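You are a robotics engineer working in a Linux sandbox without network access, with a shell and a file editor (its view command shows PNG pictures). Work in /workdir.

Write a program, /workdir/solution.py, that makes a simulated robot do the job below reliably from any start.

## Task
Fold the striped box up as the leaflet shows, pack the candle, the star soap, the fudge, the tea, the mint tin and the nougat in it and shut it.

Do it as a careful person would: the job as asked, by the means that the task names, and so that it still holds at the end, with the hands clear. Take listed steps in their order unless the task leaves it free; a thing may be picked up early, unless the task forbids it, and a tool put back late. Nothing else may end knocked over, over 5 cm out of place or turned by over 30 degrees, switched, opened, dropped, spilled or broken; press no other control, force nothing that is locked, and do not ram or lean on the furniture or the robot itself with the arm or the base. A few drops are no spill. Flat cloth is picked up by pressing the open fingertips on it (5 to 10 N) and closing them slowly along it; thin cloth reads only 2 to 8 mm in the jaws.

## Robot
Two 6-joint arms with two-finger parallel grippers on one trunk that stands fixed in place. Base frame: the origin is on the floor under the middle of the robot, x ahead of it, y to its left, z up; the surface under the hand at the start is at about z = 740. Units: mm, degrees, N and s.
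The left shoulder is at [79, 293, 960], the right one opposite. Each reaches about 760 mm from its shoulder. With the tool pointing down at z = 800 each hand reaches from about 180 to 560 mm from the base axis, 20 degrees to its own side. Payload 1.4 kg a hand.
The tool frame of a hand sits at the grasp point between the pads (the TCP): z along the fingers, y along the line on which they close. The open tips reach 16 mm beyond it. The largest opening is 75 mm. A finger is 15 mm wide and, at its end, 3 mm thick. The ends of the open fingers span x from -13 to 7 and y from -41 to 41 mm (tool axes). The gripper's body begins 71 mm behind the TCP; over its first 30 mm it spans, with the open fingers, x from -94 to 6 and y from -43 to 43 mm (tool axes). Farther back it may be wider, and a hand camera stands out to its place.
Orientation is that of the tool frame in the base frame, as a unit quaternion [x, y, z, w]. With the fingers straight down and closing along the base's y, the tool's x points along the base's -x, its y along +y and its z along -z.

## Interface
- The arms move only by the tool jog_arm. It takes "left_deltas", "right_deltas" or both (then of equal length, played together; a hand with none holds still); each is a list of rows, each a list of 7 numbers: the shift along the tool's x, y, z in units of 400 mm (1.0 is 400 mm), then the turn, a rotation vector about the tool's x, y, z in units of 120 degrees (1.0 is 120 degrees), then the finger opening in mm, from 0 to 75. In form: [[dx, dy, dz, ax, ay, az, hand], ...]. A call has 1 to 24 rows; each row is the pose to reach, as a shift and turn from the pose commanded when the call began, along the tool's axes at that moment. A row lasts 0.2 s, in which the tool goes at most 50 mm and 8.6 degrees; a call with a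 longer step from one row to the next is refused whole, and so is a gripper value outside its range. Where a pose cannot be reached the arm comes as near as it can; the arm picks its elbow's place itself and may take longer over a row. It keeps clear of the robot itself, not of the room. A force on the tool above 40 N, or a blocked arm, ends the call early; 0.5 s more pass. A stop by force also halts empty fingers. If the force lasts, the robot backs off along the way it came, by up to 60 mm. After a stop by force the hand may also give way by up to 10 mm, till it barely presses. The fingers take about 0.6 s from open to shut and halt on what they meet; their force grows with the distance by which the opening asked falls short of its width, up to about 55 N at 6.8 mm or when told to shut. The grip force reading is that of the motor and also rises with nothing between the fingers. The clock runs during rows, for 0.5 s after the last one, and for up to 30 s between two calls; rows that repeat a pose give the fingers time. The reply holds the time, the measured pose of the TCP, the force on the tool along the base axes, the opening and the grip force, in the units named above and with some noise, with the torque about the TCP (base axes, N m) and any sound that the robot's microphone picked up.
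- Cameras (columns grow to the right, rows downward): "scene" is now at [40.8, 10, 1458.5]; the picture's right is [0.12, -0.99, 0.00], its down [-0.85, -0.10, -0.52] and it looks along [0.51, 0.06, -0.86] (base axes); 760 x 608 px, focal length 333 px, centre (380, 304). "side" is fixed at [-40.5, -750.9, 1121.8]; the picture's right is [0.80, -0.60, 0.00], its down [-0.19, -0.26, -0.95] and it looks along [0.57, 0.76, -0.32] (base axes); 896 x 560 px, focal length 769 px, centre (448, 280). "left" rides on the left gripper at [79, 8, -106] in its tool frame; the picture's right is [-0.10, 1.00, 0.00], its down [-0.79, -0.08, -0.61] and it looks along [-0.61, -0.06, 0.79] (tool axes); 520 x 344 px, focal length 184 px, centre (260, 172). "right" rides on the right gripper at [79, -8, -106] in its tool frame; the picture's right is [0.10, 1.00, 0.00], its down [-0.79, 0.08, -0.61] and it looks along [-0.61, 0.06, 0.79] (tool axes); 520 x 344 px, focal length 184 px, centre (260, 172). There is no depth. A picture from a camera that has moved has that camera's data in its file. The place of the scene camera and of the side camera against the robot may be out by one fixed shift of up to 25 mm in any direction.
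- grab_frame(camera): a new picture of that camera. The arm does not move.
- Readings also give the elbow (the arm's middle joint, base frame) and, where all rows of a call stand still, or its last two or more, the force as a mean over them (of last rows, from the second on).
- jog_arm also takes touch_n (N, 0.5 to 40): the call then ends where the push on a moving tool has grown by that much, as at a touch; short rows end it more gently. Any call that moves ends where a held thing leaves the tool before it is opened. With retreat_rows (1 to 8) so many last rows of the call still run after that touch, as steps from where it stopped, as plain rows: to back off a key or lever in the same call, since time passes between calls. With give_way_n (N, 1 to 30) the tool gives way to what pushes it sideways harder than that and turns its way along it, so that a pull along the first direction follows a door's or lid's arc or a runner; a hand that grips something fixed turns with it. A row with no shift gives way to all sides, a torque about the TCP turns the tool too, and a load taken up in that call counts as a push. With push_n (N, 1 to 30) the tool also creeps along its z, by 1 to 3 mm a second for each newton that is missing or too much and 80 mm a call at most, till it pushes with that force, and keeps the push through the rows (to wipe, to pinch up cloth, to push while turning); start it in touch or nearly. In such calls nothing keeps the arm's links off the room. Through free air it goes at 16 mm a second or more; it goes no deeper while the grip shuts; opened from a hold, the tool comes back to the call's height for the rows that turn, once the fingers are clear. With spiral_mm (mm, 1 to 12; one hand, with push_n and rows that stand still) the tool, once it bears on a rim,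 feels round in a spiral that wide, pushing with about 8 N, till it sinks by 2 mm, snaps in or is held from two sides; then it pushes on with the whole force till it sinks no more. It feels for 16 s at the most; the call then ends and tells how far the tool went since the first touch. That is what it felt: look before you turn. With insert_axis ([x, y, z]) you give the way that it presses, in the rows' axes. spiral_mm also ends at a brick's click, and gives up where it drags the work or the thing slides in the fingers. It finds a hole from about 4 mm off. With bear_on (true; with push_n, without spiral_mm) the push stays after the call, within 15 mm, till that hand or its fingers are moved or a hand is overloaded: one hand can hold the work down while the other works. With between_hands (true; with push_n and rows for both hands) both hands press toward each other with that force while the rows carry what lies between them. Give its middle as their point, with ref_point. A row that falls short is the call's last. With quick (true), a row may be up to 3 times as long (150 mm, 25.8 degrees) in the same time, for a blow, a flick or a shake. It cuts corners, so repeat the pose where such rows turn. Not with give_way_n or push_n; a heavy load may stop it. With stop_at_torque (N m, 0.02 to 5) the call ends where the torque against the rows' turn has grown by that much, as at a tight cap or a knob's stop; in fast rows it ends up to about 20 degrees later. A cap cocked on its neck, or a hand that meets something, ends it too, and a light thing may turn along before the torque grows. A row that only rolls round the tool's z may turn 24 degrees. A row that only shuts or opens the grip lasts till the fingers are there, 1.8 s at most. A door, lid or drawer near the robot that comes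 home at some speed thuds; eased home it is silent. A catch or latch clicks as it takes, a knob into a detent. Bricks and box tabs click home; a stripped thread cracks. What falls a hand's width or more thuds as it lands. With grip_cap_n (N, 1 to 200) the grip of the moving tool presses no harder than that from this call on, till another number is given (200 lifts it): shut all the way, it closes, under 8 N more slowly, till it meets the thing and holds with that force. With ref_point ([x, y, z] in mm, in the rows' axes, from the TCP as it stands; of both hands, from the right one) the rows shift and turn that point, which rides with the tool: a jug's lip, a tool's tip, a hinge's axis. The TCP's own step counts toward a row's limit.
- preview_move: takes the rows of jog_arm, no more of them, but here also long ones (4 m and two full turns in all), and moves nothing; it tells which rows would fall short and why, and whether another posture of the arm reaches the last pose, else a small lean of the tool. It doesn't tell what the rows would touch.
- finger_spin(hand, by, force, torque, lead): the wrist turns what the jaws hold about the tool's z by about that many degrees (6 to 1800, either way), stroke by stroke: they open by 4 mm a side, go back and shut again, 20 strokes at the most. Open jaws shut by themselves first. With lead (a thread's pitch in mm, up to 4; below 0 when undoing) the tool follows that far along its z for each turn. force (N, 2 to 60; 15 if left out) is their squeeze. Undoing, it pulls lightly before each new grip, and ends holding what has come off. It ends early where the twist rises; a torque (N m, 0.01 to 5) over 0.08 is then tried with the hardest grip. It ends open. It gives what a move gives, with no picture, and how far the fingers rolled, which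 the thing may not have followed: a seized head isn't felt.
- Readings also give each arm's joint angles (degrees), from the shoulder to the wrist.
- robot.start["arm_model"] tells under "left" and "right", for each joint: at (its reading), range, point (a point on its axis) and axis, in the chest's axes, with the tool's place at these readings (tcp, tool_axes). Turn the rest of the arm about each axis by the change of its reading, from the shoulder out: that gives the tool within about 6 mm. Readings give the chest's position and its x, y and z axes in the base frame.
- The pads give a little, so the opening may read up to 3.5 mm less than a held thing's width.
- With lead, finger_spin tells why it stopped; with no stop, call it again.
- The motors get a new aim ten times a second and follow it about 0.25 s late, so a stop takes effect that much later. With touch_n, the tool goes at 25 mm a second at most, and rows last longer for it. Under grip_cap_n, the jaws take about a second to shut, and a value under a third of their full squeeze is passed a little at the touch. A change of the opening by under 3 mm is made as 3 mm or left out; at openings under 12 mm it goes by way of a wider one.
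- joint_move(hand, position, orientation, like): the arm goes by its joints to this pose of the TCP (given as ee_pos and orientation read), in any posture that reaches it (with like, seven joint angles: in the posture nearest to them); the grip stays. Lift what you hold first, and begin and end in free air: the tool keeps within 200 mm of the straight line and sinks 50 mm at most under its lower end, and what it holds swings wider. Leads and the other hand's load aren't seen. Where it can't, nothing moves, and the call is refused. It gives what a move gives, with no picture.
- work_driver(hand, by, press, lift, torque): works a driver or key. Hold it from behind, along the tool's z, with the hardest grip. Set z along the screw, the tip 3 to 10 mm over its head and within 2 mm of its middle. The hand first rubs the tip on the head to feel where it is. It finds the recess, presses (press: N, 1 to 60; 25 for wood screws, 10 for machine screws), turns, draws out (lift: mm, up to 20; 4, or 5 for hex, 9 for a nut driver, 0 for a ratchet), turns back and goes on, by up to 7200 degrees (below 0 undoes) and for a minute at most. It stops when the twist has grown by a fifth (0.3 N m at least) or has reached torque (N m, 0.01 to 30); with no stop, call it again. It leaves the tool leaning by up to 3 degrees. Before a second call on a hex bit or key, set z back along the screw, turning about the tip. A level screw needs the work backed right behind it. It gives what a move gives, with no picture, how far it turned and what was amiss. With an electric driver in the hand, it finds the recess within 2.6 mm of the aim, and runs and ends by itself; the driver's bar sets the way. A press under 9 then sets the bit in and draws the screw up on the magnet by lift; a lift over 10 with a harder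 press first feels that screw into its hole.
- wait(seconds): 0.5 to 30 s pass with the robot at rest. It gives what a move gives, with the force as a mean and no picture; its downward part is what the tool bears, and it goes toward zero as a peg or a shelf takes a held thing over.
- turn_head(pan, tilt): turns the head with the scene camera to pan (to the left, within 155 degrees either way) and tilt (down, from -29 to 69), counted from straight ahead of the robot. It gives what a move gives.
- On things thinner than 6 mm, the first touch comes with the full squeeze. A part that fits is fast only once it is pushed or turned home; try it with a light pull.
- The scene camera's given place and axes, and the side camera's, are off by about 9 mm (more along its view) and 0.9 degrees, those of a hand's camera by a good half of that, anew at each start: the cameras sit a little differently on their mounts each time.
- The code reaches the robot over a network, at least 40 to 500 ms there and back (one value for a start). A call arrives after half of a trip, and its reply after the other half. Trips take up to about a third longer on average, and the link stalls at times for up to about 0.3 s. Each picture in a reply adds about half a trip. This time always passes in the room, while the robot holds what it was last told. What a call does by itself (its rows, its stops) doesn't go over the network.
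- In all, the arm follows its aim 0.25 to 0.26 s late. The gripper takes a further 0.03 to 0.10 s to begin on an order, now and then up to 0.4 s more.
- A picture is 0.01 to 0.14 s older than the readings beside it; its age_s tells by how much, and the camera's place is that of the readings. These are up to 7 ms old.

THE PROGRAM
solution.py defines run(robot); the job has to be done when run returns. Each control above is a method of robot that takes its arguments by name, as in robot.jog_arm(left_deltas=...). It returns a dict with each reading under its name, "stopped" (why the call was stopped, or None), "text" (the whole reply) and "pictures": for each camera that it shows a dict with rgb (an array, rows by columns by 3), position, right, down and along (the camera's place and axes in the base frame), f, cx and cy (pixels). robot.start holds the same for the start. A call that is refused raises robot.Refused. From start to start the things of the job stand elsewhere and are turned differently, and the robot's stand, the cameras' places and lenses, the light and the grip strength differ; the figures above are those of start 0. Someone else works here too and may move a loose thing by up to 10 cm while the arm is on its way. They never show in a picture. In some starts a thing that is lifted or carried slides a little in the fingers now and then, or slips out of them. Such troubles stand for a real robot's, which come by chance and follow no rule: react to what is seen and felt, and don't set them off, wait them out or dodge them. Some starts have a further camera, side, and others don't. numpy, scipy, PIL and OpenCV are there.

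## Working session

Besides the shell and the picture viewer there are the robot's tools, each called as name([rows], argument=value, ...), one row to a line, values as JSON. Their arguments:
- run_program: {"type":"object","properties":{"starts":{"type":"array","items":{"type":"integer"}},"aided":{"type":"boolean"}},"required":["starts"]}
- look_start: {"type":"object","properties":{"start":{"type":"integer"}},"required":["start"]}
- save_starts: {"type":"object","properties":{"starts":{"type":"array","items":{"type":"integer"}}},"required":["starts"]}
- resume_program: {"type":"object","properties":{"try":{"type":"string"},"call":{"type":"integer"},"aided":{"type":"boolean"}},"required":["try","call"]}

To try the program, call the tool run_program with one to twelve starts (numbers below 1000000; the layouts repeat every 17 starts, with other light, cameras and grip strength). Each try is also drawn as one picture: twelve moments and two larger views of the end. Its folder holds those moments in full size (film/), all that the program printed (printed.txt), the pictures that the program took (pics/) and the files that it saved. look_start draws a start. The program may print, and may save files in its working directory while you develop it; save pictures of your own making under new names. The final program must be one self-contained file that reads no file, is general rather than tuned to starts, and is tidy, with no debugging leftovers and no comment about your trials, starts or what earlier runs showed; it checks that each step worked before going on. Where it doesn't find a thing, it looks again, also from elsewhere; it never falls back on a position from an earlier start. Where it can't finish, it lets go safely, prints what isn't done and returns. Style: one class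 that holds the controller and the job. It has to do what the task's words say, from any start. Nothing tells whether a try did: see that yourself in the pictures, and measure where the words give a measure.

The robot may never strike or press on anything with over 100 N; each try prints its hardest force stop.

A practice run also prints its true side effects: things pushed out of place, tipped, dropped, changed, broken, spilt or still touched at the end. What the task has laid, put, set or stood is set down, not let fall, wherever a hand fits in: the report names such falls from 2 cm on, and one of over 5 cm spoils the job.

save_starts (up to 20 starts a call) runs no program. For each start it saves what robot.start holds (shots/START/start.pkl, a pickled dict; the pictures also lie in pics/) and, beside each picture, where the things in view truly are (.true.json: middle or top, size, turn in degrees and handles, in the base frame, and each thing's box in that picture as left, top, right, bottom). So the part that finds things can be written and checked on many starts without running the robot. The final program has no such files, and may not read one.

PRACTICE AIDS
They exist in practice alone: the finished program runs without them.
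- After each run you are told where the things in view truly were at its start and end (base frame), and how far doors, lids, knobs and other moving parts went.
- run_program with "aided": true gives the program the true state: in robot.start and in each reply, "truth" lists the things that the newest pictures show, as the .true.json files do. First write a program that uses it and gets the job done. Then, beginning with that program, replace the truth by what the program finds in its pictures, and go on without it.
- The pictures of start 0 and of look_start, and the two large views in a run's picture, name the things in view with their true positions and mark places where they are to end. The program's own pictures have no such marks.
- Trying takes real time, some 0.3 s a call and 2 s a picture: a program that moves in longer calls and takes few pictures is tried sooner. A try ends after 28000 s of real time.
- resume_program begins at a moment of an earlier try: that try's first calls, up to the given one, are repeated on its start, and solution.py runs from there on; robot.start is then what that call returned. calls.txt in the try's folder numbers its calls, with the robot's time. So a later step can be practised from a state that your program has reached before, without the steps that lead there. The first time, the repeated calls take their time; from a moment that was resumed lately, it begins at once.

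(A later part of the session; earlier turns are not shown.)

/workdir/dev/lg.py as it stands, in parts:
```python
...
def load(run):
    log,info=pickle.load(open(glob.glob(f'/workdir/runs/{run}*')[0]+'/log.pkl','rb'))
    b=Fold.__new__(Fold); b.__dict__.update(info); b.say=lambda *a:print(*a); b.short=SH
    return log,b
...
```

```bash
cd /workdir; cat dev/setup.py
```

```text
from sight import *

MAP_CORNER, MAP_SIZE, MAP_CELL = np.array([0, -800]), (900, 1500), 3
PARKED = {"left": (280, 280, 980), "right": (250, -520, 980)}
MIDDLE = np.array([0.0, 60.0, 0.0])
U, V = np.array([1.0, 0, 0]), np.array([0, 1.0, 0])
SIGN = {"near": 1, "far": -1, "front": -1, "back": 1}
# Points of a hand, and how far each must keep from the robot's base plate.
HAND = np.array([(x, y, z, 37) for x in (-94, 6) for y in (-43, 43) for z in (-60, -100)] + [(90, 0, -120, 29), (-44, 0, -166, 45), (0, 0, 16, 29)], float)
# Balls that fill a hand.
BALLS = np.array([(-5, 0, 8, 13), (-12, 0, -30, 24), (-26, 0, -72, 39), (-59, 0, -80, 49), (80, 0, -120, 26), (35, 0, -128, 12), (-48, 0, -130, 36)], float)


def towards(degrees):
    return np.array([cos(degrees), sin(degrees), 0])


def wrap(degrees):
    return (degrees + 180) % 360 - 180


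def stance(camera, lean=0, way=0):
    """Fingers down with the camera at a heading, then leaned so that the fingers point towards another heading."""
    return rot(towards(way - 90), lean) @ aim(-UP, towards(camera))


def stand(middle, yaw):
    return pose([*middle[:2], TABLE], rot("z", yaw)) @ pose(-MIDDLE)


def course(*stops):
    """Stands of the box, close together, from the first stop through the others."""
    found = [stops[0]]
    for start, stop in zip(stops, stops[1:]):
        start, stop = start @ pose(MIDDLE), stop @ pose(MIDDLE)
        count = steps(start, stop, 14, 5)
        found += [blend(start, stop, (i + 1) / count) @ pose(-MIDDLE) for i in range(count)]
    return found


def disc(radius):
    return cv2.getStructuringElement(cv2.MORPH_ELLIPSE, (2 * radius + 1,) * 2)


class Setup(Sight):
    # Free moves

    def reachable(self, h, T, margin=3):
        C, q = self.command(h, T, np.zeros(3))
        if self.margin(h, q) < margin:
            return False
        plate = np.linalg.norm(np.maximum(apply(C, HAND[:, :3])[:, ::2] - (150, 865), 0), axis=1)
        parts = apply(T, HAND[:, :3])
        return (plate > HAND[:, 3]).all() and self.room(parts - np.outer(0.5 * (parts[:, 2] - TABLE), U), self.clear) > 12

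    def gap(self, left, right):
        """How much room there is between the two arms with the hands at these poses."""
        balls = []
        for h, T in zip(HANDS, (left, right)):
            C, joints, axes = self.chain(h, self.command(h, T, np.zeros(3))[1])
            motor, forearm = joints[4] + np.outer((45, 0, -67), axes[4]), np.linspace(joints[3], joints[2], 6)
            balls.append((np.r_[apply(C, BALLS[:, :3]), motor, forearm], np.r_[BALLS[:, 3], 36, 36, 37, 53, [40] * 5]))
        (a, ra), (b, rb) = balls
        return (np.linalg.norm(a[:, None] - b, axis=2) - ra[:, None] - rb).min()

    def leeway(self, h, T, card):
        """How far a hand at this pose is from the card and from the other arm."""
        radii = BALLS[:, 3] + (BALLS[:, 2] > -30) * self.grip[h] * 0.3
        hands = {**self.goal, h: T}
        return min((np.linalg.norm(apply(T, BALLS[:, :3])[:, None] - card, axis=2).min(1) - radii).min(), self.gap(*map(hands.get, HANDS)))

    def swing(self, h, T, grip=None, rest=1):
        """Takes a hand to a true pose by its joints, round the box and the other arm."""
        card = np.zeros((1, 3)) if self.box is None else apply(self.box, self.footprint())
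        start, back, up, home = self.goal[h], pose([0, 0, -50]), pose(UP * 60), pose(PARKED[h], DOWN)
        wanted = min(self.leeway(h, start, card) - 3, self.leeway(h, T, card) - 3, 20)
        best = -np.inf, None
        for stops in [], [start @ back], [T @ back], [up @ start], [up @ T], [start @ back, T @ back], [up @ start, up @ T], [home], [start @ back, home, T @ back]:
            path = self.arc(h, [start, *stops, T])
            least = min(self.leeway(h, P, card) for P in path) - 100 * sum(not self.reachable(h, P, 1) for P in path)
            best = max(best, (least, path), key=lambda item: item[0])
            if least > wanted:
                break
        else:
            self.say("tight swing", h, best[0], wanted)
        self.move(h, best[1], grip, step=47, turn=8.3, rest=rest)

    def rise(self, h, height, **options):
        lift = TABLE + height - apply(self.goal[h], [0, 0, 16])[2]
        if lift > 1:
            self.move(h, pose(UP * lift) @ self.goal[h], **options)

    def park(self, h):
        if np.linalg.norm(self.goal[h][:3, 3] - PARKED[h]) > 60:
            self.rise(h, 85)
            self.swing(h, pose(PARKED[h], DOWN), rest=0)

    def go(self, h, path, **options):
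        """A move in the frame of the box."""
        return self.move(h, [self.box @ T for T in ([path] if isinstance(path, np.ndarray) else path)], **options)

    def here(self, h):
        return inv(self.box) @ self.goal[h]

    def tip(self, h):
        return apply(self.hand(h), [0, 0, 16])

    def approach(self, h, T, height=85, grip=None):
        """Brings a hand high over a pose that is given in the frame of the box."""
        self.rise(h, height)
        self.swing(h, self.box @ pose(UP * max(height - apply(T, [0, 0, 16])[2], 0)) @ T, grip=grip)

    def press(self, h, T, force, **options):
        """Sets the fingertips down with a force, correcting the height by how far the hand really sinks."""
        self.move(h, T, step=15)
        for _ in range(4):
            self.move(h, T, force=-UP * force, rest=1, **options)
            gap = max(self.tip(h)[2] - apply(T, [0, 0, 16])[2] + 0.15 * force, (self.force(h)[2] - force - 7) / 2.3)
            if abs(gap) < 1.2:
                break
            T = pose(UP * gap) @ T
        return T

    def hold_down(self, h, T, force, height=85):
        self.approach(h, T, height, grip=0)
        return self.press(h, self.box @ T, force)

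    def let_up(self, h, height=85):
        self.move(h, [self.hand(h), pose(UP * 8) @ self.hand(h)], force=[self.load[h] * UP, 0 * UP])
        self.rise(h, height)

    def withdraw(self, h, height=85):
        """After a stop: draws the hand back along its fingers while it opens, and takes it up."""
        self.move(h, self.goal[h] @ pose([0, 0, -30]), grip=[min(self.grip[h] + 20, 75)], step=6, grip_cap_n=200)
        self.rise(h, height)

    def grasp(self, name, spot, fingers, camera, angles=(), tilt=0):
        """The pose that pinches a panel with the fingertips at a spot; spot and directions are those of the flat blank."""
        T = frames({**self.angles, **dict(angles)})[name]
        return T @ place([*spot, 0], rot("z", tilt) @ aim(fingers, camera), (-3.5, 0, 16))

    def pinch(self, h, T, height=85, opening=40, force=25):
        """Brings the open fingers down along themselves over a panel, and shuts them on it."""
        before = T @ pose([0, 0, -30])
        self.approach(h, before, height, grip=opening)
        self.go(h, [before, T], step=15, rest=1)
        self.go(h, T, grip=0, rest=4, grip_cap_n=force)
        self.rep("pinched", h)
        if not 0.4 < self.state[h + "_width"] < 9:
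            raise Trouble(f"the {h} hand didn't get the card")

    def release(self, h, height=85, opening=20):
        self.move(h, self.goal[h], grip=opening, rest=2, grip_cap_n=200)
        self.move(h, self.goal[h] @ pose([0, 0, -30]), step=15)
        self.rise(h, height, rest=1)

    # Finding the box

    def survey(self):
        """With both arms out of the way, finds the flat blank and charts the table."""
        for h in HANDS:
            self.park(h)
        for pan, tilt in (-10, 60), (-25, 55), (10, 55):
            if abs(np.subtract(self.state["head pan, tilt"], (pan, tilt))).max() > 2:
                self.call("turn_head", pan=pan, tilt=tilt)
            view = self.look("scene")
            fit = self.find_blank(view)
            if fit:
                self.box = level(self.camera(view) @ inv(fit["C"]))
                self.stands.append(self.box)
                self.note_sighting(view, fit)
                self.chart(view)
                return view
        raise Trouble("the flat box wasn't found")

    def locate(self, h, free=None, loose=12):
        """Updates the box's place, and the free angles, from a picture."""
        view = self.look(h)
        C = inv(self.box) @ self.camera(view)
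        pivot = apply(inv(self.box), self.tip(h)) * [1, 1, 0] if h in HANDS else np.zeros(3)
        spread = (loose, loose, 1, 0.3, 0.3, loose / 4)
        asked, free = free or {}, {name: 3 for name, angle in self.angles.items() if abs(angle) > 4} | (free or {})
        guesses = [self.angles] + [{**self.angles, name: self.angles[name] + way * doubt} for name, doubt in asked.items() if doubt > 7 for way in (-1, 1)]
        fits = [self.fit(view, C, angles, spread, free, pivot, (22, 14, 9, 6, 4, 3, 3)) for angles in guesses]
        if max(fit["share"] for fit in fits) < 0.85:
            fits += [self.fit(view, self.search(view, C, angles, 48, 9), angles, spread, free, pivot) for angles in guesses]
        fit = max(fits, key=lambda fit: fit["count"] * fit["share"] ** 2)
        moved = C @ inv(fit["C"])
        self.say("  see", h, f"{fit['share']:.2f}", fit["count"], apply(moved, pivot) - pivot, f"{heading(moved[:3, 0]):.1f}",
                 *(f"{self.short(k)} {self.angles[k]:.0f}>{fit['angles'][k]:.0f}~{fit['sigma'][k]:.0f}({self.tang().get(k, 999):.0f})" for k in asked))
        if fit["share"] < 0.6 or fit["count"] < 25:
            return None
        self.box = level(self.box @ moved) if self.box[2, 2] > 0.99 else self.box @ moved
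        self.angles = fit["angles"]
        return fit

    def calibrate(self, posts):
        """Looks at the flat blank from several hand poses; the arms' readings are some degrees off until then."""
        for h, (x, y, z, *turn) in posts:
            T = place([x, y, TABLE + z], stance(*turn))
            if not self.reachable(h, T):
                continue
            self.park(HANDS[h == "left"])
            self.swing(h, T, grip=75, rest=2)
            view = self.look(h)
            known = sum(seen["camera"] == h for seen, *_ in self.sightings)
            C = self.search(view, inv(self.box) @ self.camera(view), {}, 48 if known else 96, 6 if known else 12)
            fit = self.fit(view, C, {}, (30, 30, 20, 5, 5, 5), reaches=(20, 14, 9, 6, 4, 3, 3))
            if fit["share"] > 0.8 and fit["count"] > 50:
                self.note_fingertips(view)
                self.note_sighting(view, fit)
                self.adjust()
            else:
                self.say("cal skipped", h, fit["share"], fit["count"])

    # Room on the table

    def chart(self, view):
        """Maps the table's front edge, the distance from all that stands on it (free) and from all but the board (clear)."""
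        chroma, lit = (self.from_above(view, image, MAP_CORNER, MAP_SIZE, scale=MAP_CELL) for image in (view["chroma"], self.beside_arms(view)))
        table = ((np.linalg.norm(chroma, axis=2) < 0.06) & (lit > 0.5)).astype(np.uint8)
        table = cv2.morphologyEx(table, cv2.MORPH_OPEN, disc(1))
        card, board = np.zeros_like(table), np.zeros_like(table)
        for *_, outline in PANELS.values():
            cv2.fillPoly(card, [self.cells(apply(self.box, np.c_[outline, np.zeros(len(outline))]))[:, ::-1]], 1)
        span = slice(*self.cells([(0, -500), (0, 150)])[:, 1])
        self.edge = MAP_CORNER[0] + MAP_CELL * np.percentile(table[:, span].argmax(0), 35)
        taken = ((table == 0) & (cv2.dilate(card, disc(4)) == 0) & (lit > 0.5)).astype(np.uint8)
        wood = (chroma[..., 0] - chroma[..., 1] > 0.2) & (lit > 0.5)
        for mask in taken, wood:
            mask[:self.cells([(self.edge + 12, 0)])[0, 0]] = 0
        self.board = self.find_board(wood)
        cv2.fillPoly(board, [self.cells(self.board)[:, ::-1]], 1)
        taken = cv2.morphologyEx(cv2.morphologyEx(taken, cv2.MORPH_OPEN, disc(2)), cv2.MORPH_CLOSE, disc(4)) & (1 - cv2.dilate(board, disc(9)))
        self.free, self.clear = (cv2.distanceTransform(1 - mask, cv2.DIST_L2, 3) * MAP_CELL for mask in (taken | board, taken))

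    def beside_arms(self, view):
        """Where a picture is lit and shows neither arm."""
        C, lit = self.camera(view), view["lit"].copy()
        for h in HANDS:
            joints = self.chain(h, view["joints"][h])[1]
            for point in np.linspace(joints[:-1], joints[1:], 12).reshape(-1, 3):
                cv2.circle(lit, project(view, C, point).astype(int), int(75 * view["f"] / max((point - C[:3, 3]) @ C[:3, 2], 100)), 0, -1)
        return lit

    @staticmethod
    def find_board(wood):
        """The corners of the board that the treats lie on."""
        wood = cv2.morphologyEx(cv2.morphologyEx(wood.astype(np.uint8), cv2.MORPH_OPEN, disc(1)), cv2.MORPH_CLOSE, disc(3))
        boxes = [cv2.minAreaRect(outline) for outline in cv2.findContours(wood, cv2.RETR_EXTERNAL, cv2.CHAIN_APPROX_SIMPLE)[0]]
        if not boxes:
            raise Trouble("the board wasn't found")
        best = min(boxes, key=lambda box: np.linalg.norm(np.sort(box[1]) * MAP_CELL - (145, 245)))
        return MAP_CORNER + MAP_CELL * cv2.boxPoints(best)[:, ::-1]

    @staticmethod
    def cells(points):
        return np.round((np.asarray(points)[..., :2] - MAP_CORNER) / MAP_CELL).astype(np.int32)

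    def room(self, points, chart=None):
        """How far the nearest of the points is from what stands on the table."""
        chart = self.free if chart is None else chart
        cells = np.clip(self.cells(points), 0, np.array(chart.shape) - 1)
        return chart[cells[..., 0], cells[..., 1]].min(-1)

    def footprint(self):
        placed = frames(self.angles)
        return np.array([apply(placed[name], point) for name, point in zip(RIM[0][::3], RIM[1][::3])])

    def berths(self, yaws, wish, pads):
        """Stands at the last of the yaws, the best first: near the wish, with room at all yaws and the pads on the table."""
        spots = np.stack(np.meshgrid(np.arange(280, 540, 8), np.arange(-400, -40, 8), [0]), -1).reshape(-1, 3)
        points = np.r_[self.footprint(), pads] - MIDDLE
        room = np.min([self.room(spots[:, None] + points @ rot("z", yaw).T) for yaw in yaws], 0)
        over = self.edge + 10 - spots[:, 0] - ((pads - MIDDLE) @ rot("z", yaws[-1]).T)[:, 0].min()
        cost = np.linalg.norm(spots[:, :2] - wish[:2], axis=1) + 30 * np.maximum(18 - room, 0) + 30 * np.maximum(over, 0)
        return [stand(spots[i], yaws[-1]) for i in np.argsort(cost) if room[i] > 3 and over[i] < 8]

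    # Moving the box

    def way(self, h, paths, box):
        """The first of these ways, given in the frame of the box, that the hand can go from above; or None."""
        for path in paths:
            lifted = [pose(UP * max(85 - apply(T, [0, 0, 16])[2], 15)) @ T for T in (path[0], path[-1])]
            if all(self.reachable(h, box @ T) for T in lifted + path[::-3] + path[:1]):
                return path
        return None

    def bring(self, needs, pads=(), wish=None):
        """Sees to it that the box stands where the hands can go their ways, and returns one way for each need.

        A need is a hand with ways to choose from; pads are points of the box that have to be over the table."""
        pads = np.array([(u, v, 0) for u in (-65, 65) for v in (-60, 60)] + [*pads], float)
        fits = lambda box: all(self.way(h, paths, box) is not None for h, paths in needs)
        handles = [end for end in ("near", "far") if self.angles[end + " side"] > 60]
        for _ in range(7):
            middle, yaw, points = apply(self.box, MIDDLE), heading(self.box[:3, 0]), apply(self.box, np.r_[pads, self.footprint()])
            straight = abs(wrap(yaw - 180)) < 6 or not handles
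            if straight and points[:len(pads), 0].min() > self.edge and self.room(points) > 8 and fits(self.box):
                if wish is None or np.linalg.norm(middle[:2] - wish) < 30:
                    return [self.way(h, paths, self.box) for h, paths in needs]
            berths = self.berths([180 if handles else yaw], middle if wish is None else wish, pads)
            shifts = lambda slack: [pose(slack * np.array(way)) for way in ((1, -1, 0), (-1, 0, 0), (0, 1, 0))]
            goal = next((box for slack in (14, 5) for box in berths[:500] if all(fits(shift @ box) for shift in shifts(slack))), None)
            self.say("bring", middle, yaw, goal is not None and apply(goal, MIDDLE), self.edge, self.room(points))
            if goal is None:
                raise Trouble("there is no place for the box where the hands can work on it")
            wish = None
            if handles:
                self.carry(handles, goal, pads[:4])
            else:
                self.slide(goal)
        raise Trouble("the box couldn't be brought to its place")

    def slide(self, goal):
        """Slides the flat blank with a fingertip."""
        stands = course(self.box, goal)
        reach = heading(self.box[:3, 3] - self.arm["right"]["base"]) - heading(self.box[:3, 0])
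        tries = (place([*spot, CARD], stance(reach + camera, lean, reach)) for lean in (0, 15, 28, 40)
                 for spot in ((0, 50), (50, 50), (-50, 50), (0, 150), (0, -40)) for camera in (180, 90, 270))
        T = next((T for T in tries if (self.box @ T)[0, 3] > self.edge + 30 and all(self.way("right", [[T]], box) for box in (self.box, goal))), None)
        if T is None:
            raise Trouble("the flat box is out of reach")
        self.park("left")
        T = inv(self.box) @ self.hold_down("right", T, 9, 60)
        pull = 2.7 * unit(goal[:3, 3] - self.box[:3, 3] + 1e-9) - 9 * UP
        self.move("right", [box @ T for box in stands[1:]], force=[pull] * len(stands[1:]), rest=2)
        self.let_up("right", 60)
        self.survey()

    def carry(self, handles, goal, pads):
        """Pinches an upright side and takes the box as far towards the goal as that one hold allows."""
        stands, footprint = course(self.box, goal), self.footprint()
        rooms = [self.room(apply(box, footprint)) for box in stands]
        if min(rooms) < min(rooms[0], 6):
            yaws = np.linspace(0, wrap(180 - heading(self.box[:3, 0])), 9) + heading(self.box[:3, 0])
            for pivot in self.berths(yaws, apply(self.box, MIDDLE), pads / 3)[:1]:
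                stands = course(self.box, stand(apply(pivot, MIDDLE), yaws[0]), pivot, goal)
        holds = [self.grasp(end + " side", (SIGN[end] * 126, 0), -SIGN[end] * U, camera * V, {end + " side": side})
                 for side in (90, 105, 75) for end in handles for camera in (1, -1)]
        good = lambda T: next((i for i, box in enumerate(stands) if self.way("right", [[T]], box) is None), len(stands))
        T = max(holds, key=good)
        stands = stands[:good(T)]
        if len(stands) < 2:
            raise Trouble("the box can't be taken by its side")
        self.park("left")
        self.pinch("right", T, opening=50)
        self.move("right", [box @ T for box in stands[1:]], rest=2)
        self.box = stands[-1]
        self.release("right", 100)
        self.locate("right", loose=10)
```

```bash
cd /workdir; cat dev/fold.py; cat dev/lid.py; cat dev/L dev/M dev/st.py; cat /tmp/r1.py
```

```text
from setup import *


def rest_angle(folded):
    """A crease keeps about this much of the angle that it was folded to."""
    return 0.65 * max(folded - 13, 0)


def over_fold(wanted):
    return wanted / 0.65 + 13


class Fold(Setup):
    def follow(self, h, path, grips=None, pushes=None, limit=12):
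        """Goes along poses in the box's frame, pushing harder wherever the soft arm has been held back."""
        extra = np.zeros(3)
        for i, T in enumerate(path):
            push = self.box[:3, :3] @ pushes[i] if pushes else 0
            self.go(h, T, grip=grips and grips[i:i + 1], force=push + extra, step=7)
            _, points, axes = self.chain(h, self.solve(h, self.goal[h]))
            goal = apply(self.goal[h], [0, 0, 16])
            levers = np.cross(axes, goal - points)
            give = levers.T @ (levers / STIFFNESS[:, None]) / 1000
            extra = extra + 0.6 * np.linalg.solve(give + 0.5 * np.eye(3), goal - self.tip(h))
            extra *= min(1, limit / np.linalg.norm(extra))
            self.rep(f"follow {i} {self.box[:3, :3].T @ self.load[h]}", h)

    def stroke(self, h, crease, out, length, R, start, most=None, roll=42):
        """One fingertip stands on the card while the other finger takes a panel's edge up.

        A low panel is pried up by rolling the hand; a steeper one is then pushed over, to the angle given."""
        axis = np.cross(out, UP)
        inset = min(67 - length * cos(start), 60)
        foot = crease - out * inset + UP * CARD
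        hand = lambda lean, width: about(foot, axis, lean) @ place(foot + out * width / 2, R)
        span = lambda lean, angle: inset * cos(lean) + length * cos(angle - lean) if angle - lean < 90 else inset * sin(angle) / sin(angle - lean)
        stuck = lambda lean: lean + np.degrees(np.arcsin(min(sin(start) + inset / length * sin(lean), max(sin(70), sin(start)))))
        width, flat, force = span(0, start), start < 6, 24 if start < 40 else 14
        down = about(foot + out * width / 2, axis, -2 * flat) @ hand(0, width) @ pose([0, 0, 0.7 * flat])
        ready = down if flat else hand(0, 73)
        self.go(h, [pose(UP * 70) @ ready, pose(UP * (length * sin(start) + 12)) @ ready], grip=75, grip_cap_n=200)
        lift = inv(self.box) @ self.press(h, self.box @ ready, 0.7 * force) @ inv(ready)
        if flat:
            self.go(h, lift @ down, force=-UP * 7, grip=width, rest=3, grip_cap_n=20)
        self.go(h, lift @ down, force=-UP * force, grip=width - (8 if start < 40 else 2), rest=4 if start < 40 else 1, grip_cap_n=5 if start < 40 else 8)
        turns = [(lean, stuck(lean)) for lean in np.arange(3, (18 if most else roll) + 1, 3)]
        bite = [8 * (start < 40)] * len(turns)
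        if most:
            upright = turns[-1][0], max(turns[-1][1], 92)
            turns += [*np.linspace(turns[-1], upright, 6)[1:], *np.linspace(upright, (roll, most), 9)[1:]]
            bite += [0] * 13
        widths = [span(*step) for step in turns]
        path = [lift @ hand(lean, w) for (lean, _), w in zip(turns, widths)]
        count = len(turns) - 8 * bool(most)
        self.go(h, path[:count], force=[-UP * force] * count, grip=list(np.subtract(widths, bite)[:count]))
        if most:
            self.go(h, path[count:], force=[-UP * 14] * 8, grip=widths[count:], rest=10 if start > 55 else 1, grip_cap_n=20)
        self.rep(f"stroke {start:.0f} {most}", h)
        self.go(h, path[-2::-2] + [lift @ hand(0, 73)], force=-UP * 8, grip=[min(w + 8, 75) for w in widths[-2::-2]] + [75], grip_cap_n=200)
        self.go(h, [lift @ pose(UP * 3) @ hand(0, 73), pose(UP * 70) @ hand(0, 73), self.lookout(crease, out, R, most or 0)], force=[0 * UP] * 3, rest=1)

    @staticmethod
    def lookout(crease, out, R, angle):
        """From where the hand's camera sees a panel's edge well: a steep panel is seen from farther inside."""
        return place(crease - out * (70 if angle > 100 else 0) + UP * 85, R)

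    @staticmethod
    def stroke_ways(crease, out, cameras):
        """The outermost poses of the strokes on a panel, for each way of turning the hand."""
        return [[about(crease - out * inset, np.cross(out, UP), roll) @ place(crease + out * (reach - inset), aim(-UP, camera))
                 for inset, reach, roll in ((15, 36, 0), (15, 25, 42), (60, 10, 42), (60, 10, 42), (60, 36, 0))] for camera in cameras]

    def pry(self, name, crease, out, length, cameras, wanted, target):
        """Strokes a panel up from the table till it stays at the wanted angle; target gives each stroke's end."""
        most = None
        for count in range(14):
            before = self.box
            way, = self.bring([("right", self.stroke_ways(crease, out, cameras))], [crease + out * (length * cos(self.angles[name]) + 8)])
            if not count or before is not self.box:
                self.approach("right", self.lookout(crease, out, way[0][:3, :3], 2 * self.angles[name]), grip=75)
                self.locate("right", {name: 4})
            start = self.angles[name]
            if start > wanted:
                return
            most, roll = target(start, most)
            try:
                self.stroke("right", crease, out, length, way[0][:3, :3], start, most, roll)
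            except Trouble:
                self.withdraw("right")
                self.approach("right", self.lookout(crease, out, way[0][:3, :3], most or 0), grip=75)
            self.angles[name] = max(rest_angle(most - 10), start) if most else start + 12
            if most and most > 145:
                self.angles.update({ear: -10 for ear in PANELS if PANELS[ear][0] == name})
            self.locate("right", {name: 15})
            if self.angles[name] > wanted:
                return
        raise Trouble(f"the {name} didn't come up")

    def raise_side(self, end):
        target = lambda start, last: (None if start < 30 else 130 if start < 55 else 152 if start < 72 else min(max(last or 0, 157) + 5, 172), 42)
        self.pry(end + " side", U * SIGN[end] * 91, U * SIGN[end], 52, (V, -V), 87.5, target)

    def turn_ear(self, name, path, most):
        """Pinches an ear from above, turns it round its crease and lets it set."""
        rest = rest_angle(most)
        self.pinch("right", path[0], 75)
        self.go("right", path[1:], rest=16)
        self.rep("twisted")
        self.go("right", path[-2:-min(int(19 * (most - rest) / (most - self.angles[name])), 19) - 2:-1])
        self.angles[name] = rest
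        self.release("right", 90)

    def ear_ways(self, end, row, most):
        name, s = f"{end} {row} ear", SIGN[end]
        spot = s * (126 if row == "front" else 129), SIGN[row] * 106
        return [[self.grasp(name, spot, -s * U, -s * SIGN[row] * V, {name: turn, end + " side": side}) for turn in np.linspace(self.angles[name] + lead, most, 20)]
                for side in (89, 99, 80) for lead in (0, 10, 20)]

    def holder_ways(self, end, row):
        """How the left hand can hold the box while the right one folds this ear."""
        if row == "back":
            return [[self.grasp("front", (-50 * SIGN[end], -98), V, U, dict(front=front), tilt)] for front in (90, 75) for tilt in (0, 12, 24)]
        if end == "near":
            return [self.inner_wall_path(-66, [0], tilt) for tilt in (0, 12)]
        return [[self.grasp("near side", (126, -25), -U, -V, {"near side": 88}, -tilt)] for tilt in (15, 25, 33)]

    def fold_ear(self, end, row, wanted, least):
        name, most = f"{end} {row} ear", over_fold(wanted)
        for _ in range(3):
            if self.angles[name] > least:
                return
            hold, path = self.bring([("left", self.holder_ways(end, row)), ("right", self.ear_ways(end, row, most))])
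            self.approach("right", place([-SIGN[end] * -60, 90, 0], stance(0)), 95)
            self.pinch("left", hold[0], force=14)
            self.turn_ear(name, path, most)
            self.locate("right", {name: 15, end + " side": 8}, 4)
            self.release("left")
            most += max(wanted - self.angles[name], 0)
        raise Trouble(f"the {name} didn't fold")

    def bend_inner_wall(self):
        """Takes the inner wall off the table, so that it can be pinched."""
        self.park("left")
        self.pry("inner", np.array([40, -126.4, 0]), -V, 50.4, (U,), 40, lambda start, _: (None, 42) if start < 27 else (105, 24))

    def inner_wall_path(self, u, fronts, tilt):
        """Poses that hold the inner wall, leaning outward, while the front wall stands at these angles."""
        return [self.grasp("inner", (u, -160), V, U, dict(front=front, top=0, inner=55 - 0.45 * front), tilt) for front in fronts]

    @staticmethod
    def roll_course():
        """For the left hand, as it pushes the front wall up to the ears, takes the inner wall over them and straddles both:
        where its inner fingertip goes, how the hand leans, how far it is open and how it pushes."""
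        polar = lambda radius, angle: radius * np.array([cos(angle), sin(angle)])
        stages = [(34, 50, 22, 0), (44, 55, 22, 0), (54, 60, 22, 20), (65, 63, 20, 40), (74, 65, 16, 46), (80, 68, 12, 46), (80, 80, 8, 46),
                  (80, 92, 4, 46), (80, 104, 0, 42), (80, 116, 0, 36), (81, 128, 0, 31), (83, 140, 0, 25), (86, 152, 0, 19), (89, 164, 0, 14)]
        return [((74, 52), 22, 0, 0 * UP)] + [
            (polar(55, front) + polar(27, front + bend), lean, width,
             np.array([0, sin(front + bend) * (bend < 100), cos(front + bend)]) * np.interp(front + bend, (90, 160), (0, 3.5)))
            for front, bend, lean, width in stages]

    def roll_ways(self):
        return [[place([u, -69.5 - out, up], rot("y", tilt) @ stance(0, lean, 90), (0, -width / 2 - 1.5, 16)) for (out, up), lean, width, _ in self.roll_course()]
                for tilt, u in ((0, 0), (12, 0), (20, 10), (24, 20))]

    def lift_front_wall(self):
        hold, lift, roll = self.bring([("right", [[place([u, 15, CARD], stance(0, 32, 270))] for u in (40, 0)]),
                                       ("left", [self.inner_wall_path(0, np.linspace(0, 68, 13), tilt) for tilt in (0, 12, 22)]), ("left", self.roll_ways())])
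        self.hold_down("right", hold[0], 22)
        self.pinch("left", lift[0], force=14)
        self.go("left", lift[1:], step=8, rest=10)
        self.rep("lifted", "left")
        self.go("left", lift[-2:6:-1], step=8)
        self.release("left", 110)
        self.rep("released", "left")
        return roll

    def roll_inner_wall(self, path):
        *_, widths, pushes = zip(*self.roll_course())
        self.approach("left", path[0], 110, grip=0)
        self.go("left", path[0], step=20)
        self.follow("left", path[1:], list(widths[1:]), pushes[1:])
        self.look("left")

    def prepare_work(self):
        for h in HANDS:
            self.sync(h)
        view = self.survey()
        self.calibrate([("right", post) for post in ((330, -380, 170, 270), (300, -260, 150, 180), (340, -140, 130, 100))]
                       + [("left", post) for post in ((320, 60, 170, 90, 10, 270), (300, 0, 140, 170, 20, 300), (400, -40, 130, 60, 25, 315))])
        self.chart(view)
        first = min(("near", "far"), key=lambda end: -SIGN[end] * (self.box[:3, 0] @ unit([1, 0.5, 0])))
        out = U * SIGN[first]
        self.bring([("right", self.stroke_ways(out * 91, out, (V, -V)))], [out * 151], (385, -255))
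        self.calibrate([("left", post) for post in ((330, -110, 80, 40, 38, 305), (420, -60, 80, 215, 38, 315), (400, 90, 170, 100), (330, -90, 90, 125, 18, 305))]
                       + [("right", post) for post in ((380, -120, 80, 180, 30, 90), (280, -150, 70, 95, 25, 180), (420, -220, 70, 270, 35, 0),
                                                       (360, -380, 80, 180, 25, 270), (290, -300, 70, 270, 20, 180), (430, -260, 60, 100))])
        return first
from fold import *


def tipped(degrees):
    """Tips the box forward over the foot of its front wall."""
    return about([0, -70.25, 0], U, degrees)


class Lid(Fold):
    def twist_panel(self, name, path, most, height=75):
        """Pinches a panel's end, turns it round its crease and lets it set."""
        rest = rest_angle(most)
        self.pinch("right", path[0], height)
        self.go("right", path[1:], rest=10)
        self.rep("twisted")
        held = self.state["right_width"] > 0.4
        self.go("right", path[-2:-min(int((len(path) - 1) * (most - rest) / (most - self.angles[name])), len(path) - 1) - 2:-1])
        self.angles[name] = rest
        self.release("right", height + 15)
        return held

    def fold_back_ear(self, end):
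        name, s = end + " back ear", SIGN[end]
        stops = [[place([-s * u, -73, 22], stance(camera, 35, 90))] for u in (65, 50) for camera in (0, 30, -30)]
        stop, path = self.bring([("left", stops), ("right", self.ear_ways(end, "back", 154))])
        self.approach("left", pose(-8 * V) @ stop[0], grip=0)
        self.go("left", [pose(-8 * V) @ stop[0], stop[0]], step=20)
        self.twist_panel(name, path, 154)
        self.locate("right", {name: 15}, 6)
        self.go("left", pose(-8 * V) @ self.here("left"))
        self.rise("left", 85)

    def hold_front(self):
        """The left hand takes the box by its front wall."""
        holds = [[place([u, -67, 24], rot("y", tilt) @ stance(0), (-3.5, 0, 16))] for u, tilt in ((55, 24), (20, 24), (0, 15))]
        self.pinch("left", self.way("left", holds, self.box)[0], force=40)

    def tow(self, *needs, tilt=0, yaws=(180, 165, 150, 195)):
        """With the left hand on the front wall, takes the box to where the right one can go one way of each need."""
        hold, footprint = self.here("left"), self.footprint()
        base = np.array([(u, v, 0) for u in (-65, 65) for v in (-60, 60)])

        def ways(box):
            low = apply(box, footprint)
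            if self.reachable("left", box @ hold) and self.room(low[low[:, 2] < TABLE + 60]) > 8 and apply(box, base)[:, 0].min() > self.edge:
                fits = lambda T: self.reachable("right", box @ T) and self.gap(box @ hold, box @ T) > 10
                found = [next((path for path in paths if all(map(fits, [path[0] @ pose([0, 0, -45]), *path[::-2], path[0]]))), None) for paths in needs]
                return None if any(path is None for path in found) else found

        for _ in range(3):
            if abs(self.box[2, 1] - sin(tilt)) < 0.1 and ways(self.box):
                self.move("left", self.goal["left"], force=-UP * 8)
                return ways(self.box)
            stands = [pose([x, y, TABLE], rot("z", yaw)) @ tipped(tilt) for x in range(280, 481, 20) for y in range(-260, -59, 20) for yaw in yaws]
            stands.sort(key=lambda box: steps(self.box, box, 1, 0.5))
            slack = [pose(shift) for shift in ((0, 0, 0), (10, -10, 0), (-10, 0, 0), (0, 10, 0))]
            goal = next((box for box in stands if all(ways(shift @ box) for shift in slack)), None)
            if goal is None:
                raise Trouble("there is no place for the box where the hands can work on it")
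            self.say("tow", goal[:2, 3], heading(goal[:3, 0]))
            self.park("right")
            self.move("left", goal @ hold, force=[0 * UP], step=14, turn=4, rest=1)
            self.box = goal
        raise Trouble("the box couldn't be brought to its place")

    def both(self, paths, **options):
        """Moves the hands together along poses, close to one another, in the frame of the box."""
        plans = {h: self.plan(h, [self.box @ T for T in path], step=48, turn=8.4)[0] for h, path in paths.items()}
        self.play(plans, **options)

    def raise_back_wall(self):
        hold = lambda back, tilt: self.grasp("flap", (-30, 280), -V, U, dict(back=back), tilt)
        backs = np.arange(0, 95, 2)
        path, = self.tow([[tipped(max(40 - back, 0)) @ hold(back, tilt) for back in backs] for tilt in (0, -15, -30)])
        left = [tipped(40 - back) @ self.here("left") for back in backs[:21]]
        self.approach("right", path[0] @ pose([0, 0, -50]), 260, grip=50)
        self.go("left", left[::-2], rest=1)
        self.pinch("right", path[0], 230, opening=50)
        self.both(dict(left=left, right=path[:21]))
        self.go("right", path[21:], force=[-4 * self.box[:3, :3] @ T[:3, 2] for T in path[21:]], rest=8)
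        self.look("right"); self.rep("upright")
        self.go("right", path[-2:19:-1])
        self.angles.update({"back": 33, "lid": 2, "near back ear": 86, "far back ear": 86})
        self.release("right", 0, 40)

    def crease_wing(self, end, most=154):
        name, s = end + " wing", SIGN[end]
        ways = [[self.grasp(name, (s * 124, 221), -V, -s * U, {name: turn}, -s * tilt) for turn in np.linspace(self.angles[name], most, 22)] for tilt in (25, 15)]
        path, = self.tow(ways, tilt=25, yaws=(150, 135, 120))
        self.twist_panel(name, path, most, 0)

    def crease_flap(self, most=136):
        back = self.angles["back"]
        twists = [[self.grasp("flap", (25 + 1.4 * tilt, 282), -V, U, dict(flap=turn, back=np.interp(turn, (0, most), (back, 12))), tilt)
                   for turn in np.linspace(self.angles["flap"], most, 20)] for tilt in (0, -12)]
        path, = self.tow(twists)
        self.twist_panel("flap", path, most, 0)

    def wipe_ways(self):
        """One finger pushes the flap on down as the hand goes along the lid, till both lie between the fingers."""
        return [[self.grasp("lid", (0, v), -V, U, {}, tilt) @ pose([0, ahead, 0]) for v, ahead in ((280, 4), (254, 4), (222, 4), (222, 0))] for tilt in (0, -15)]

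    def squeeze_flap(self):
        path, = self.tow(self.wipe_ways())
        self.swing("right", self.box @ path[0] @ pose([0, 0, -30]), grip=48)
        self.go("right", path[:2], step=12)
        self.look("right"); self.rep("wiped")
        self.go("right", path[2], step=12)
        self.look("right"); self.rep("wiped")
        self.go("right", path[3], grip=0, rest=10, grip_cap_n=20)
        self.look("right"); self.rep("squeezed"); self.look("side")
        self.angles["flap"] = 102
        self.go("right", path[3] @ pose([0, 20, 0]), grip=60, rest=2, grip_cap_n=200)
        self.go("right", path[3] @ pose([0, 20, -55]), step=15, rest=1)

    def lid_ways(self):
        """The shut fingers take the lid up by its front edge and then press it down."""
        def spot(u, back, lid):
            T = frames(dict(back=back, lid=lid))["lid"]
            return apply(T, [u, 254, -1]) + 3 * V - 14 * UP if back + lid < 90 else apply(T, [u, 240, -3])
        stages = [*np.linspace((self.angles["back"] - 8, 0), (90, 0), 12), *np.linspace((90, 0), (90, 90), 19)[1:]]
        return [[place(spot(u, *stage), stance(0, lean, 270)) for stage in stages] for lean in (25, 15) for u in (0, -30)]
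#!/bin/bash
# short log of a run
for d in /workdir/runs/$1*; do echo "== $d" | sed 's/.*runs.//'; cut -c1-${2:-600} $d/log.txt | sed -E 's/(front|top|inner|nfe|ns|ffe|fs)=(8[7-9]|9[0-2]) //g; s/ +/ /g; s/\[ /[/g; s/File "[^"]*\/([a-z0-9]+).py", line/\1/g; s/Traceback .most recent call last.: //' ; done
#!/usr/bin/env python
# montage of a run's pictures: M RUN cols scale [lo:hi]
import sys,glob; sys.path.insert(0,'/workdir/dev')
from mont import *
fs=sorted(glob.glob(f'/workdir/runs/{sys.argv[1]}*/pics/*.png'))
if len(sys.argv)>4: fs=fs[slice(*[int(x) if x else None for x in sys.argv[4].split(':')])]
ims=[]
for f in fs:
    im=cv2.imread(f)
    if im.shape[0]>344: im=np.ascontiguousarray(im[120:464,120:640])
    ims.append(cv2.putText(im,f.split('/')[-1][:-4],(3,18),0,0.7,(0,0,255),2))
print(len(ims)); mont(ims or [np.zeros((9,9,3),np.uint8)],int(sys.argv[2]),float(sys.argv[3]))
import sys,pickle,glob; sys.path.insert(0,'/workdir/dev')
from fold import *
np.set_printoptions(precision=1,suppress=True,linewidth=200)
def state(spec,cls=Fold):
    b=cls.__new__(cls); b.__dict__.update(pickle.load(open(glob.glob('/workdir/runs/%s/%s.state'%tuple(spec.split(':')))[0],'rb'))); b.say=print; return b
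def region(b,h,paths,xs=range(460,299,-20),ys=range(-60,-281,-20),yaw=180):
    for x in xs:
        print(x,' '.join(next((str(i) for i,p in enumerate(paths) if b.way(h,[p],pose([x,y,TABLE],rot('z',yaw))) is not None),'.').rjust(3) for y in ys))
    print('   ',' '.join(str(-y).rjust(3) for y in ys))
def cloud():
    out={}
    for n,(_,_,_,o) in PANELS.items():
        o=np.array(o,np.float32); g=np.stack(np.meshgrid(np.arange(o[:,0].min(),o[:,0].max()+.1,3.),np.arange(o[:,1].min(),o[:,1].max()+.1,3.)),-1).reshape(-1,2)
        g=np.array([p for p in g if cv2.pointPolygonTest(o,tuple(map(float,p)),False)>=0]+list(RIM[1][RIM[0]==n][:,:2])+list(o))
        out[n]=np.c_[g,np.zeros(len(g))]
    return out
CL=cloud()
def clear(T,w,angles,skip=()):
    """least distance (about) from the hand to panels; T in the box frame"""
    F=frames(angles); best=(999,'')
    for n,P in CL.items():
        if n in skip: continue
        x,y,z=apply(inv(T)@F[n],P).T; h=16-z; y=abs(y)
        fing=np.max([x-7,(-13-0.62*h-x)*.85,w/2-y,(y-(w/2+3+0.47*h))*.9,-h,h-87],0)
        body=np.max([x-6,-100-x,y-43,np.where(x<-50,71,87)-h,h-200],0)
        cam=np.max([x-105,60-x,y-28,112-h,h-165],0)
        for d,t in((fing,'fing'),(body,'body'),(cam,'cam')): best=min(best,(round(d.min()),t+' '+n))
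    return best
import sys; sys.path.insert(0,'/workdir/dev')
from st import *
from lid import *
b=state('048_start12:l',Lid); print(b.box[:3,3],b.edge)
hold=lambda u,t: place([u,-67,24],rot('y',t)@stance(0),(-3.5,0,16))
tilt=lambda a: about([0,-70.25,0],U,a)
def ok(h,path,box,m=4): return all(b.reachable(h,box@T,m) for T in path)
def reg(title,f,yaws):
    print(title,yaws)
    for x in range(440,279,-20):
        print(x,' | '.join(''.join(f(pose([x,y,TABLE],rot('z',yaw))) for y in range(-60,-301,-20)) for yaw in yaws))
def first(h,paths): return lambda box: next((str(i) for i,p in enumerate(paths) if ok(h,p,box)),'.')
yaws=(180,165,150,135)
reg('left hold+tilt 40',first('left',[[pose(UP*60)@hold(u,t)]+[tilt(a)@hold(u,t) for a in(0,20,40)] for u,t in((0,15),(0,24),(-40,24))]),yaws)
reg('left hold',first('left',[[pose(UP*60)@hold(u,t),hold(u,t)] for u,t in((0,15),(0,24),(-40,24),(0,0))]),yaws)
fl=lambda k,c,t: b.grasp('flap',(0,280),-V,c*U,{'back':k},t)
reg('flap lift',first('right',[[tilt(40)@fl(0,c,t)@pose([0,0,-40])]+[tilt(40-k)@fl(k,c,t) for k in(0,20,40)]+[fl(k,c,t) for k in(60,92)]+[fl(55,c,t)@pose([0,0,-40])] for c,t in((1,0),(1,-15),(1,-30),(-1,0),(-1,-15),(-1,15),(1,15))]),yaws)
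for end in('near','far'):
    s=SIGN[end]; n=end+' wing'
    W=lambda k,back,cam,t: b.grasp(n,(s*122,219),-V,s*cam*U,{n:k,'back':back},-s*t)
    opts=((70,-1,10),(70,-1,20),(60,-1,15),(85,-1,10),(70,-1,0),(55,1,30),(70,1,20))
    reg(n,first('right',[[W(0,50,c,t)@pose([0,0,-35]),W(0,50,c,t)]+[W(k,back,c,t) for k in range(0,136,15)]+[W(75,50,c,t)@pose([0,0,-35])] for back,c,t in opts]),yaws)
F=lambda k,back,c,t: b.grasp('flap',(0,282),-V,c*U,{'back':back,'flap':k},t)
reg('flap fold',first('right',[[F(0,50,c,t)@pose([0,0,-35])]+[F(k,max(50-k,back),c,t) for k in range(0,121,15)]+[F(65,50,c,t)@pose([0,0,-35])] for back,c,t in((25,1,0),(25,1,-15),(25,1,-30),(25,-1,0),(25,-1,15),(25,-1,-15))]),yaws)
```

```bash
cd /workdir; ls runs | tail -30; ls start0/pics shots/12 shots/12/pics; ls v | head -50
```

```text
035_start12
036_start12
037_start12
038_start12
039_start12
040_start12
041_start0
041_start12
041_start13
041_start3
042_start11
042_start12
042_start3
042_start7
043_start12
044_start12
045_start12
046_start12
047_start12
048_start12
049_start12
050_start12
051_start12
052_start12
053_start12
054_start12
055_start12
056_start12
057_start12
058_start12
shots/12:
pics
start.pkl

shots/12/pics:
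000_left.json
000_left.png
000_left.true.json
000_right.json
000_right.png
000_right.true.json
000_scene.json
000_scene.png
000_scene.true.json
000_side.json
000_side.png
000_side.true.json

start0/pics:
000_left.json
000_left.png
000_right.json
000_right.png
000_scene.json
000_scene.png
000_side.json
000_side.png
a.png
b.png
c.png
d.png
m.png
```

View /workdir/start0/pics/000_scene.png

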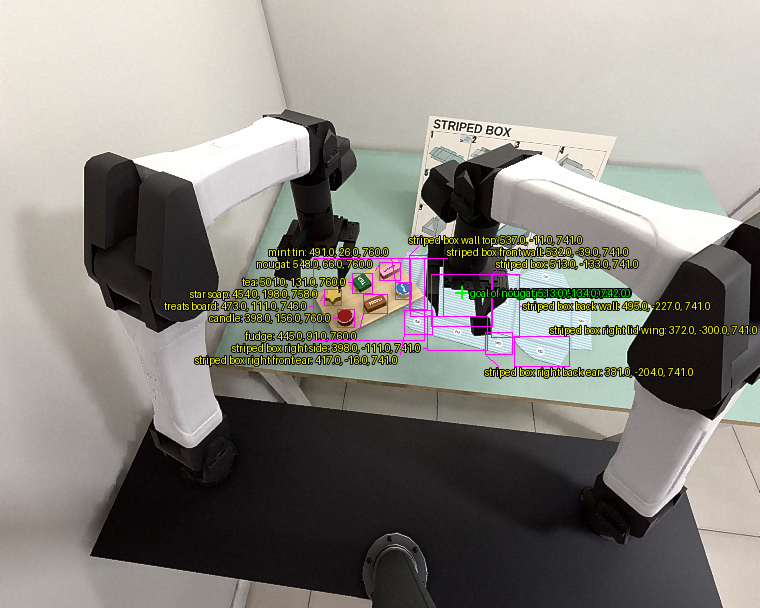

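```bash
cd /workdir; dev/L 058 260; ls runs/058_start12 runs/058_start12/pics; dev/M 058 3 0.9; cat shots/12/pics/000_scene.true.json | python -c "
import json,sys
d=json.load(sys.stdin)
for t in (d if isinstance(d,list) else d.get('things',d)):
    if 'box' in t['name']: print(str(t)[:330])
"
```

```text
058_start12
448 917s pinched tip [58.3 -66.2 21.7] e [0.1 0.8 -0.9] F [1. -1. 0.] w 5.8 35.9 nbe=84 fbe=84 [387 -202 1 y179 t0]
455 933s pinched tip [-26.9 196.5 222.8] e [0.1 0.3 -1.8] F [-1. 1. -0.] w 1.4 25.7 nbe=84 fbe=84 [388 -182 44 y179 t39]
459 947s upright tip [-27.9 56. 211.9] e [-1. 1.1 2.9] F [3. 1. -0.] w 1.4 25.9 back=81 flap=-2 lid=15 nbe=89 fbe=84 [387 -196 1 y179 t1]
465 960s m tip [116.4 321.3 221.1] e [-1.7 1.4 -2.9] F [-2. 2. -0.] w 40.3 0.1 back=32 lid=4 nbe=85 fbe=85 [386 -198 1 y179 t1]
465 960s KEEP m 465 12:13:21
465 960s tow [363.3 -134.3] 150.0
467 965s tight swing right -10.4 -3.7
471 980s pinched tip [120.6 195.4 86.3] e [-0.3 -0.4 -0.6] F [0. 0. -0.] w 0.7 59.3 back=33 lid=4 nbe=85 fbe=85 [378 -130 28 y150 t24]
473 987s twisted tip [59.3 190.7 98.6] e [1.4 3.2 -0.3] F [0. 1. 1.] w 0.7 59.1 back=31 lid=4 nw=153 nbe=85 fbe=85 [376 -131 28 y149 t23]
478 998s near tip [-93.9 437.1 11.8] e [0.8 1. 0.8] F [-3. 2. -0.] w 19.8 0.0 back=30 lid=4 nw=86 nbe=85 fbe=85 [376 -130 28 y150 t23]
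478 998s KEEP near 478 12:14:21
478 998s tow [344.7 -155.3] 135.0
483 1010s pinched tip [-120.6 195.5 85.7] e [0. 0.1 -0.9] F [0. 0. 0.] w 0.7 58.7 back=30 lid=4 nw=86 nbe=85 fbe=85 [360 -150 27 y135 t23]
485 1018s twisted tip [-56.2 186.7 97.4] e [1.9 -0.4 -1. ] F [0. -1. 1.] w 0.7 59.2 back=30 lid=4 nw=86 fw=152 nbe=85 fbe=85 [361 -152 28 y136 t24]
490 1025s far tip [-190.7 376.3 38.7] e [0.2 -0.2 -0.1] F [1. -0. -0.] w 19.8 0.2 inner=93 back=30 lid=4 nw=86 fw=86 nbe=85 fbe=85 [362 -151 27 y136 t23]
490 1025s KEEP far 490 12:15:01
490 1025s tow [400. -160.] 150.0
495 1038s pinched tip [28.9 243. 122.3] e [0.4 -1.6 1.2] F [-0. 1. -0.] w 0.7 59.5 inner=93 back=29 lid=4 nw=86 fw=86 nbe=85 fbe=85 [412 -156 0 y150 t0]
497 1045s twisted tip [29.8 221. 54. ] e [1.3 -3.7 -3.6] F [1. 1. 1.] w 0.7 59.0 inner=93 back=29 flap=136 lid=3 nw=86 fw=86 nbe=85 fbe=85 [411 -156 0 y149 t0]
502 1053s n tip [-50.8 386.3 223.3] e [-0.7 -0.5 -0.7] F [4. -1. -2.] w 19.8 0.1 inner=93 back=17 flap=77 lid=3 nw=86 fw=86 nbe=84 fbe=84 [411 -156 0 y150 t0]
502 1053s KEEP n 502 12:15:45
502 1053s tow [400. -180.] 165.0
507 1062s wiped tip [4.3 226.7 97.4] e [0.9 0.9 0.2] F [-2. 3. -2.] w 47.9 0.1 inner=93 back=17 flap=77 lid=3 nw=86 fw=86 nbe=84 fbe=84 [410 -176 0 y165 t0]
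509 1064s wiped tip [-5.1 211.5 70.8] e [-8.5 13.2 -9.8] F [-2. 12. 2.] w 48.2 1.6 back=17 flap=77 lid=21 nw=86 fw=86 nbe=84 fbe=84 [418 -162 0 y168 t0]
511 1067s squeezed tip [-6. 214.2 66.8] e [-9.4 13.9 -10.4] F [1. 9. 4.] w 39.2 15.8 back=17 flap=77 lid=21 nw=86 fw=86 nbe=84 fbe=84 [418 -162 0 y168 t0]
516 1074s o tip [55.2 365.7 222.5] e [-1.7 -1.5 -1.5] F [-1. 1. -1.] w 60.1 0.0 inner=93 back=10 flap=76 lid=7 nw=86 fw=86 nbe=84 fbe=84 [414 -169 0 y166 t0]
516 1074s KEEP o 516 12:16:14
runs/058_start12:
calls.txt
far.state
film
film.png
log.pkl
log.txt
m.state
n.state
near.state
o.state
pics
printed.txt
solution.py

runs/058_start12/pics:
514_right.json
514_right.png
521_scene.json
521_scene.png
534_scene.json
534_scene.png
546_scene.json
546_scene.png
558_scene.json
558_scene.png
563_right.json
563_right.png
565_right.json
565_right.png
567_right.json
567_right.png
568_side.json
568_side.png
572_scene.json
572_scene.png
10
{'name': 'striped box', 'centre': [349.0, -190.0, 741.0], 'size': [182.0, 139.0, 2.0], 'yaw': 172.0, 'tilt': 0, 'foot_top_z': [740.0, 742.0], 'box': [413, 287, 468, 352]}
{'name': 'striped box inside', 'top': [349.0, -192.0, 742.0], 'size': [156.0, 106.0], 'yaw': 172.0}
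{'name': 'striped box front wall', 'centre': [363.0, -96.0, 741.0], 'moves': 'turns', 'axis': [0.99, -0.15, 0.0], 'pivot': [359.0, -122.0, 741.0], 'now': -0.0, 'shut_open': [90.0, 0.0], 'box': [392, 284, 416, 347]}
{'name': 'striped box wall top', 'centre': [367.0, -68.0, 741.0], 'moves': 'turns', 'axis': [0.99, -0.15, 0.0], 'pivot': [367.0, -70.0, 741.0], 'now': -0.0, 'shut_open': [90.0, 0.0], 'box': [391, 284, 398, 344]}
{'name': 'striped box inner wall', 'centre': [371.0, -40.0, 741.0], 'handles': [[374.0, -22.0, 741.0]], 'moves': 'turns', 'axis': [0.99, -0.15, 0.0], 'pivot': [368.0, -65.0, 741.0], 'now': -0.0, 'shut_open': [90.0, 0.0], 'box': [371, 284, 396, 343]}
{'name': 'striped box right front ear', 'centre': [248.0, -78.0, 741.0], 'handles': [[255.0, -56.0, 741.0]], 'moves': 'turns', 'axis': [0.99, -0.15, 0.0], 'pivot': [243.0, -107.0, 741.0], 'now': -0.0, 'shut_open': [90.0, 0.0], 'box': [389, 345, 414, 366]}
{'name': 'striped box right side', 'centre': [233.0, -173.0, 741.0], 'moves': 'turns', 'axis': [0.15, 0.99, 0.0], 'pivot': [259.0, -177.0, 741.0], 'now': -0.0, 'shut_open': [90.0, 0.0], 'box': [412, 347, 468, 373]}
{'name': 'striped box left front ear', 'centre': [479.0, -112.0, 741.0], 'handles': [[472.0, -88.0, 741.0]], 'moves': 'turns', 'axis': [0.99, -0.15, 0.0], 'pivot': [475.0, -141.0, 741.0], 'now': -0.0, 'shut_open': [90.0, 0.0], 'box': [396, 270, 414, 285]}
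{'name': 'striped box left side', 'centre': [465.0, -207.0, 741.0], 'moves': 'turns', 'axis': [-0.15, -0.99, 0.0], 'pivot': [439.0, -204.0, 741.0], 'now': -0.0, 'shut_open': [90.0, 0.0], 'box': [420, 271, 466, 290]}
```

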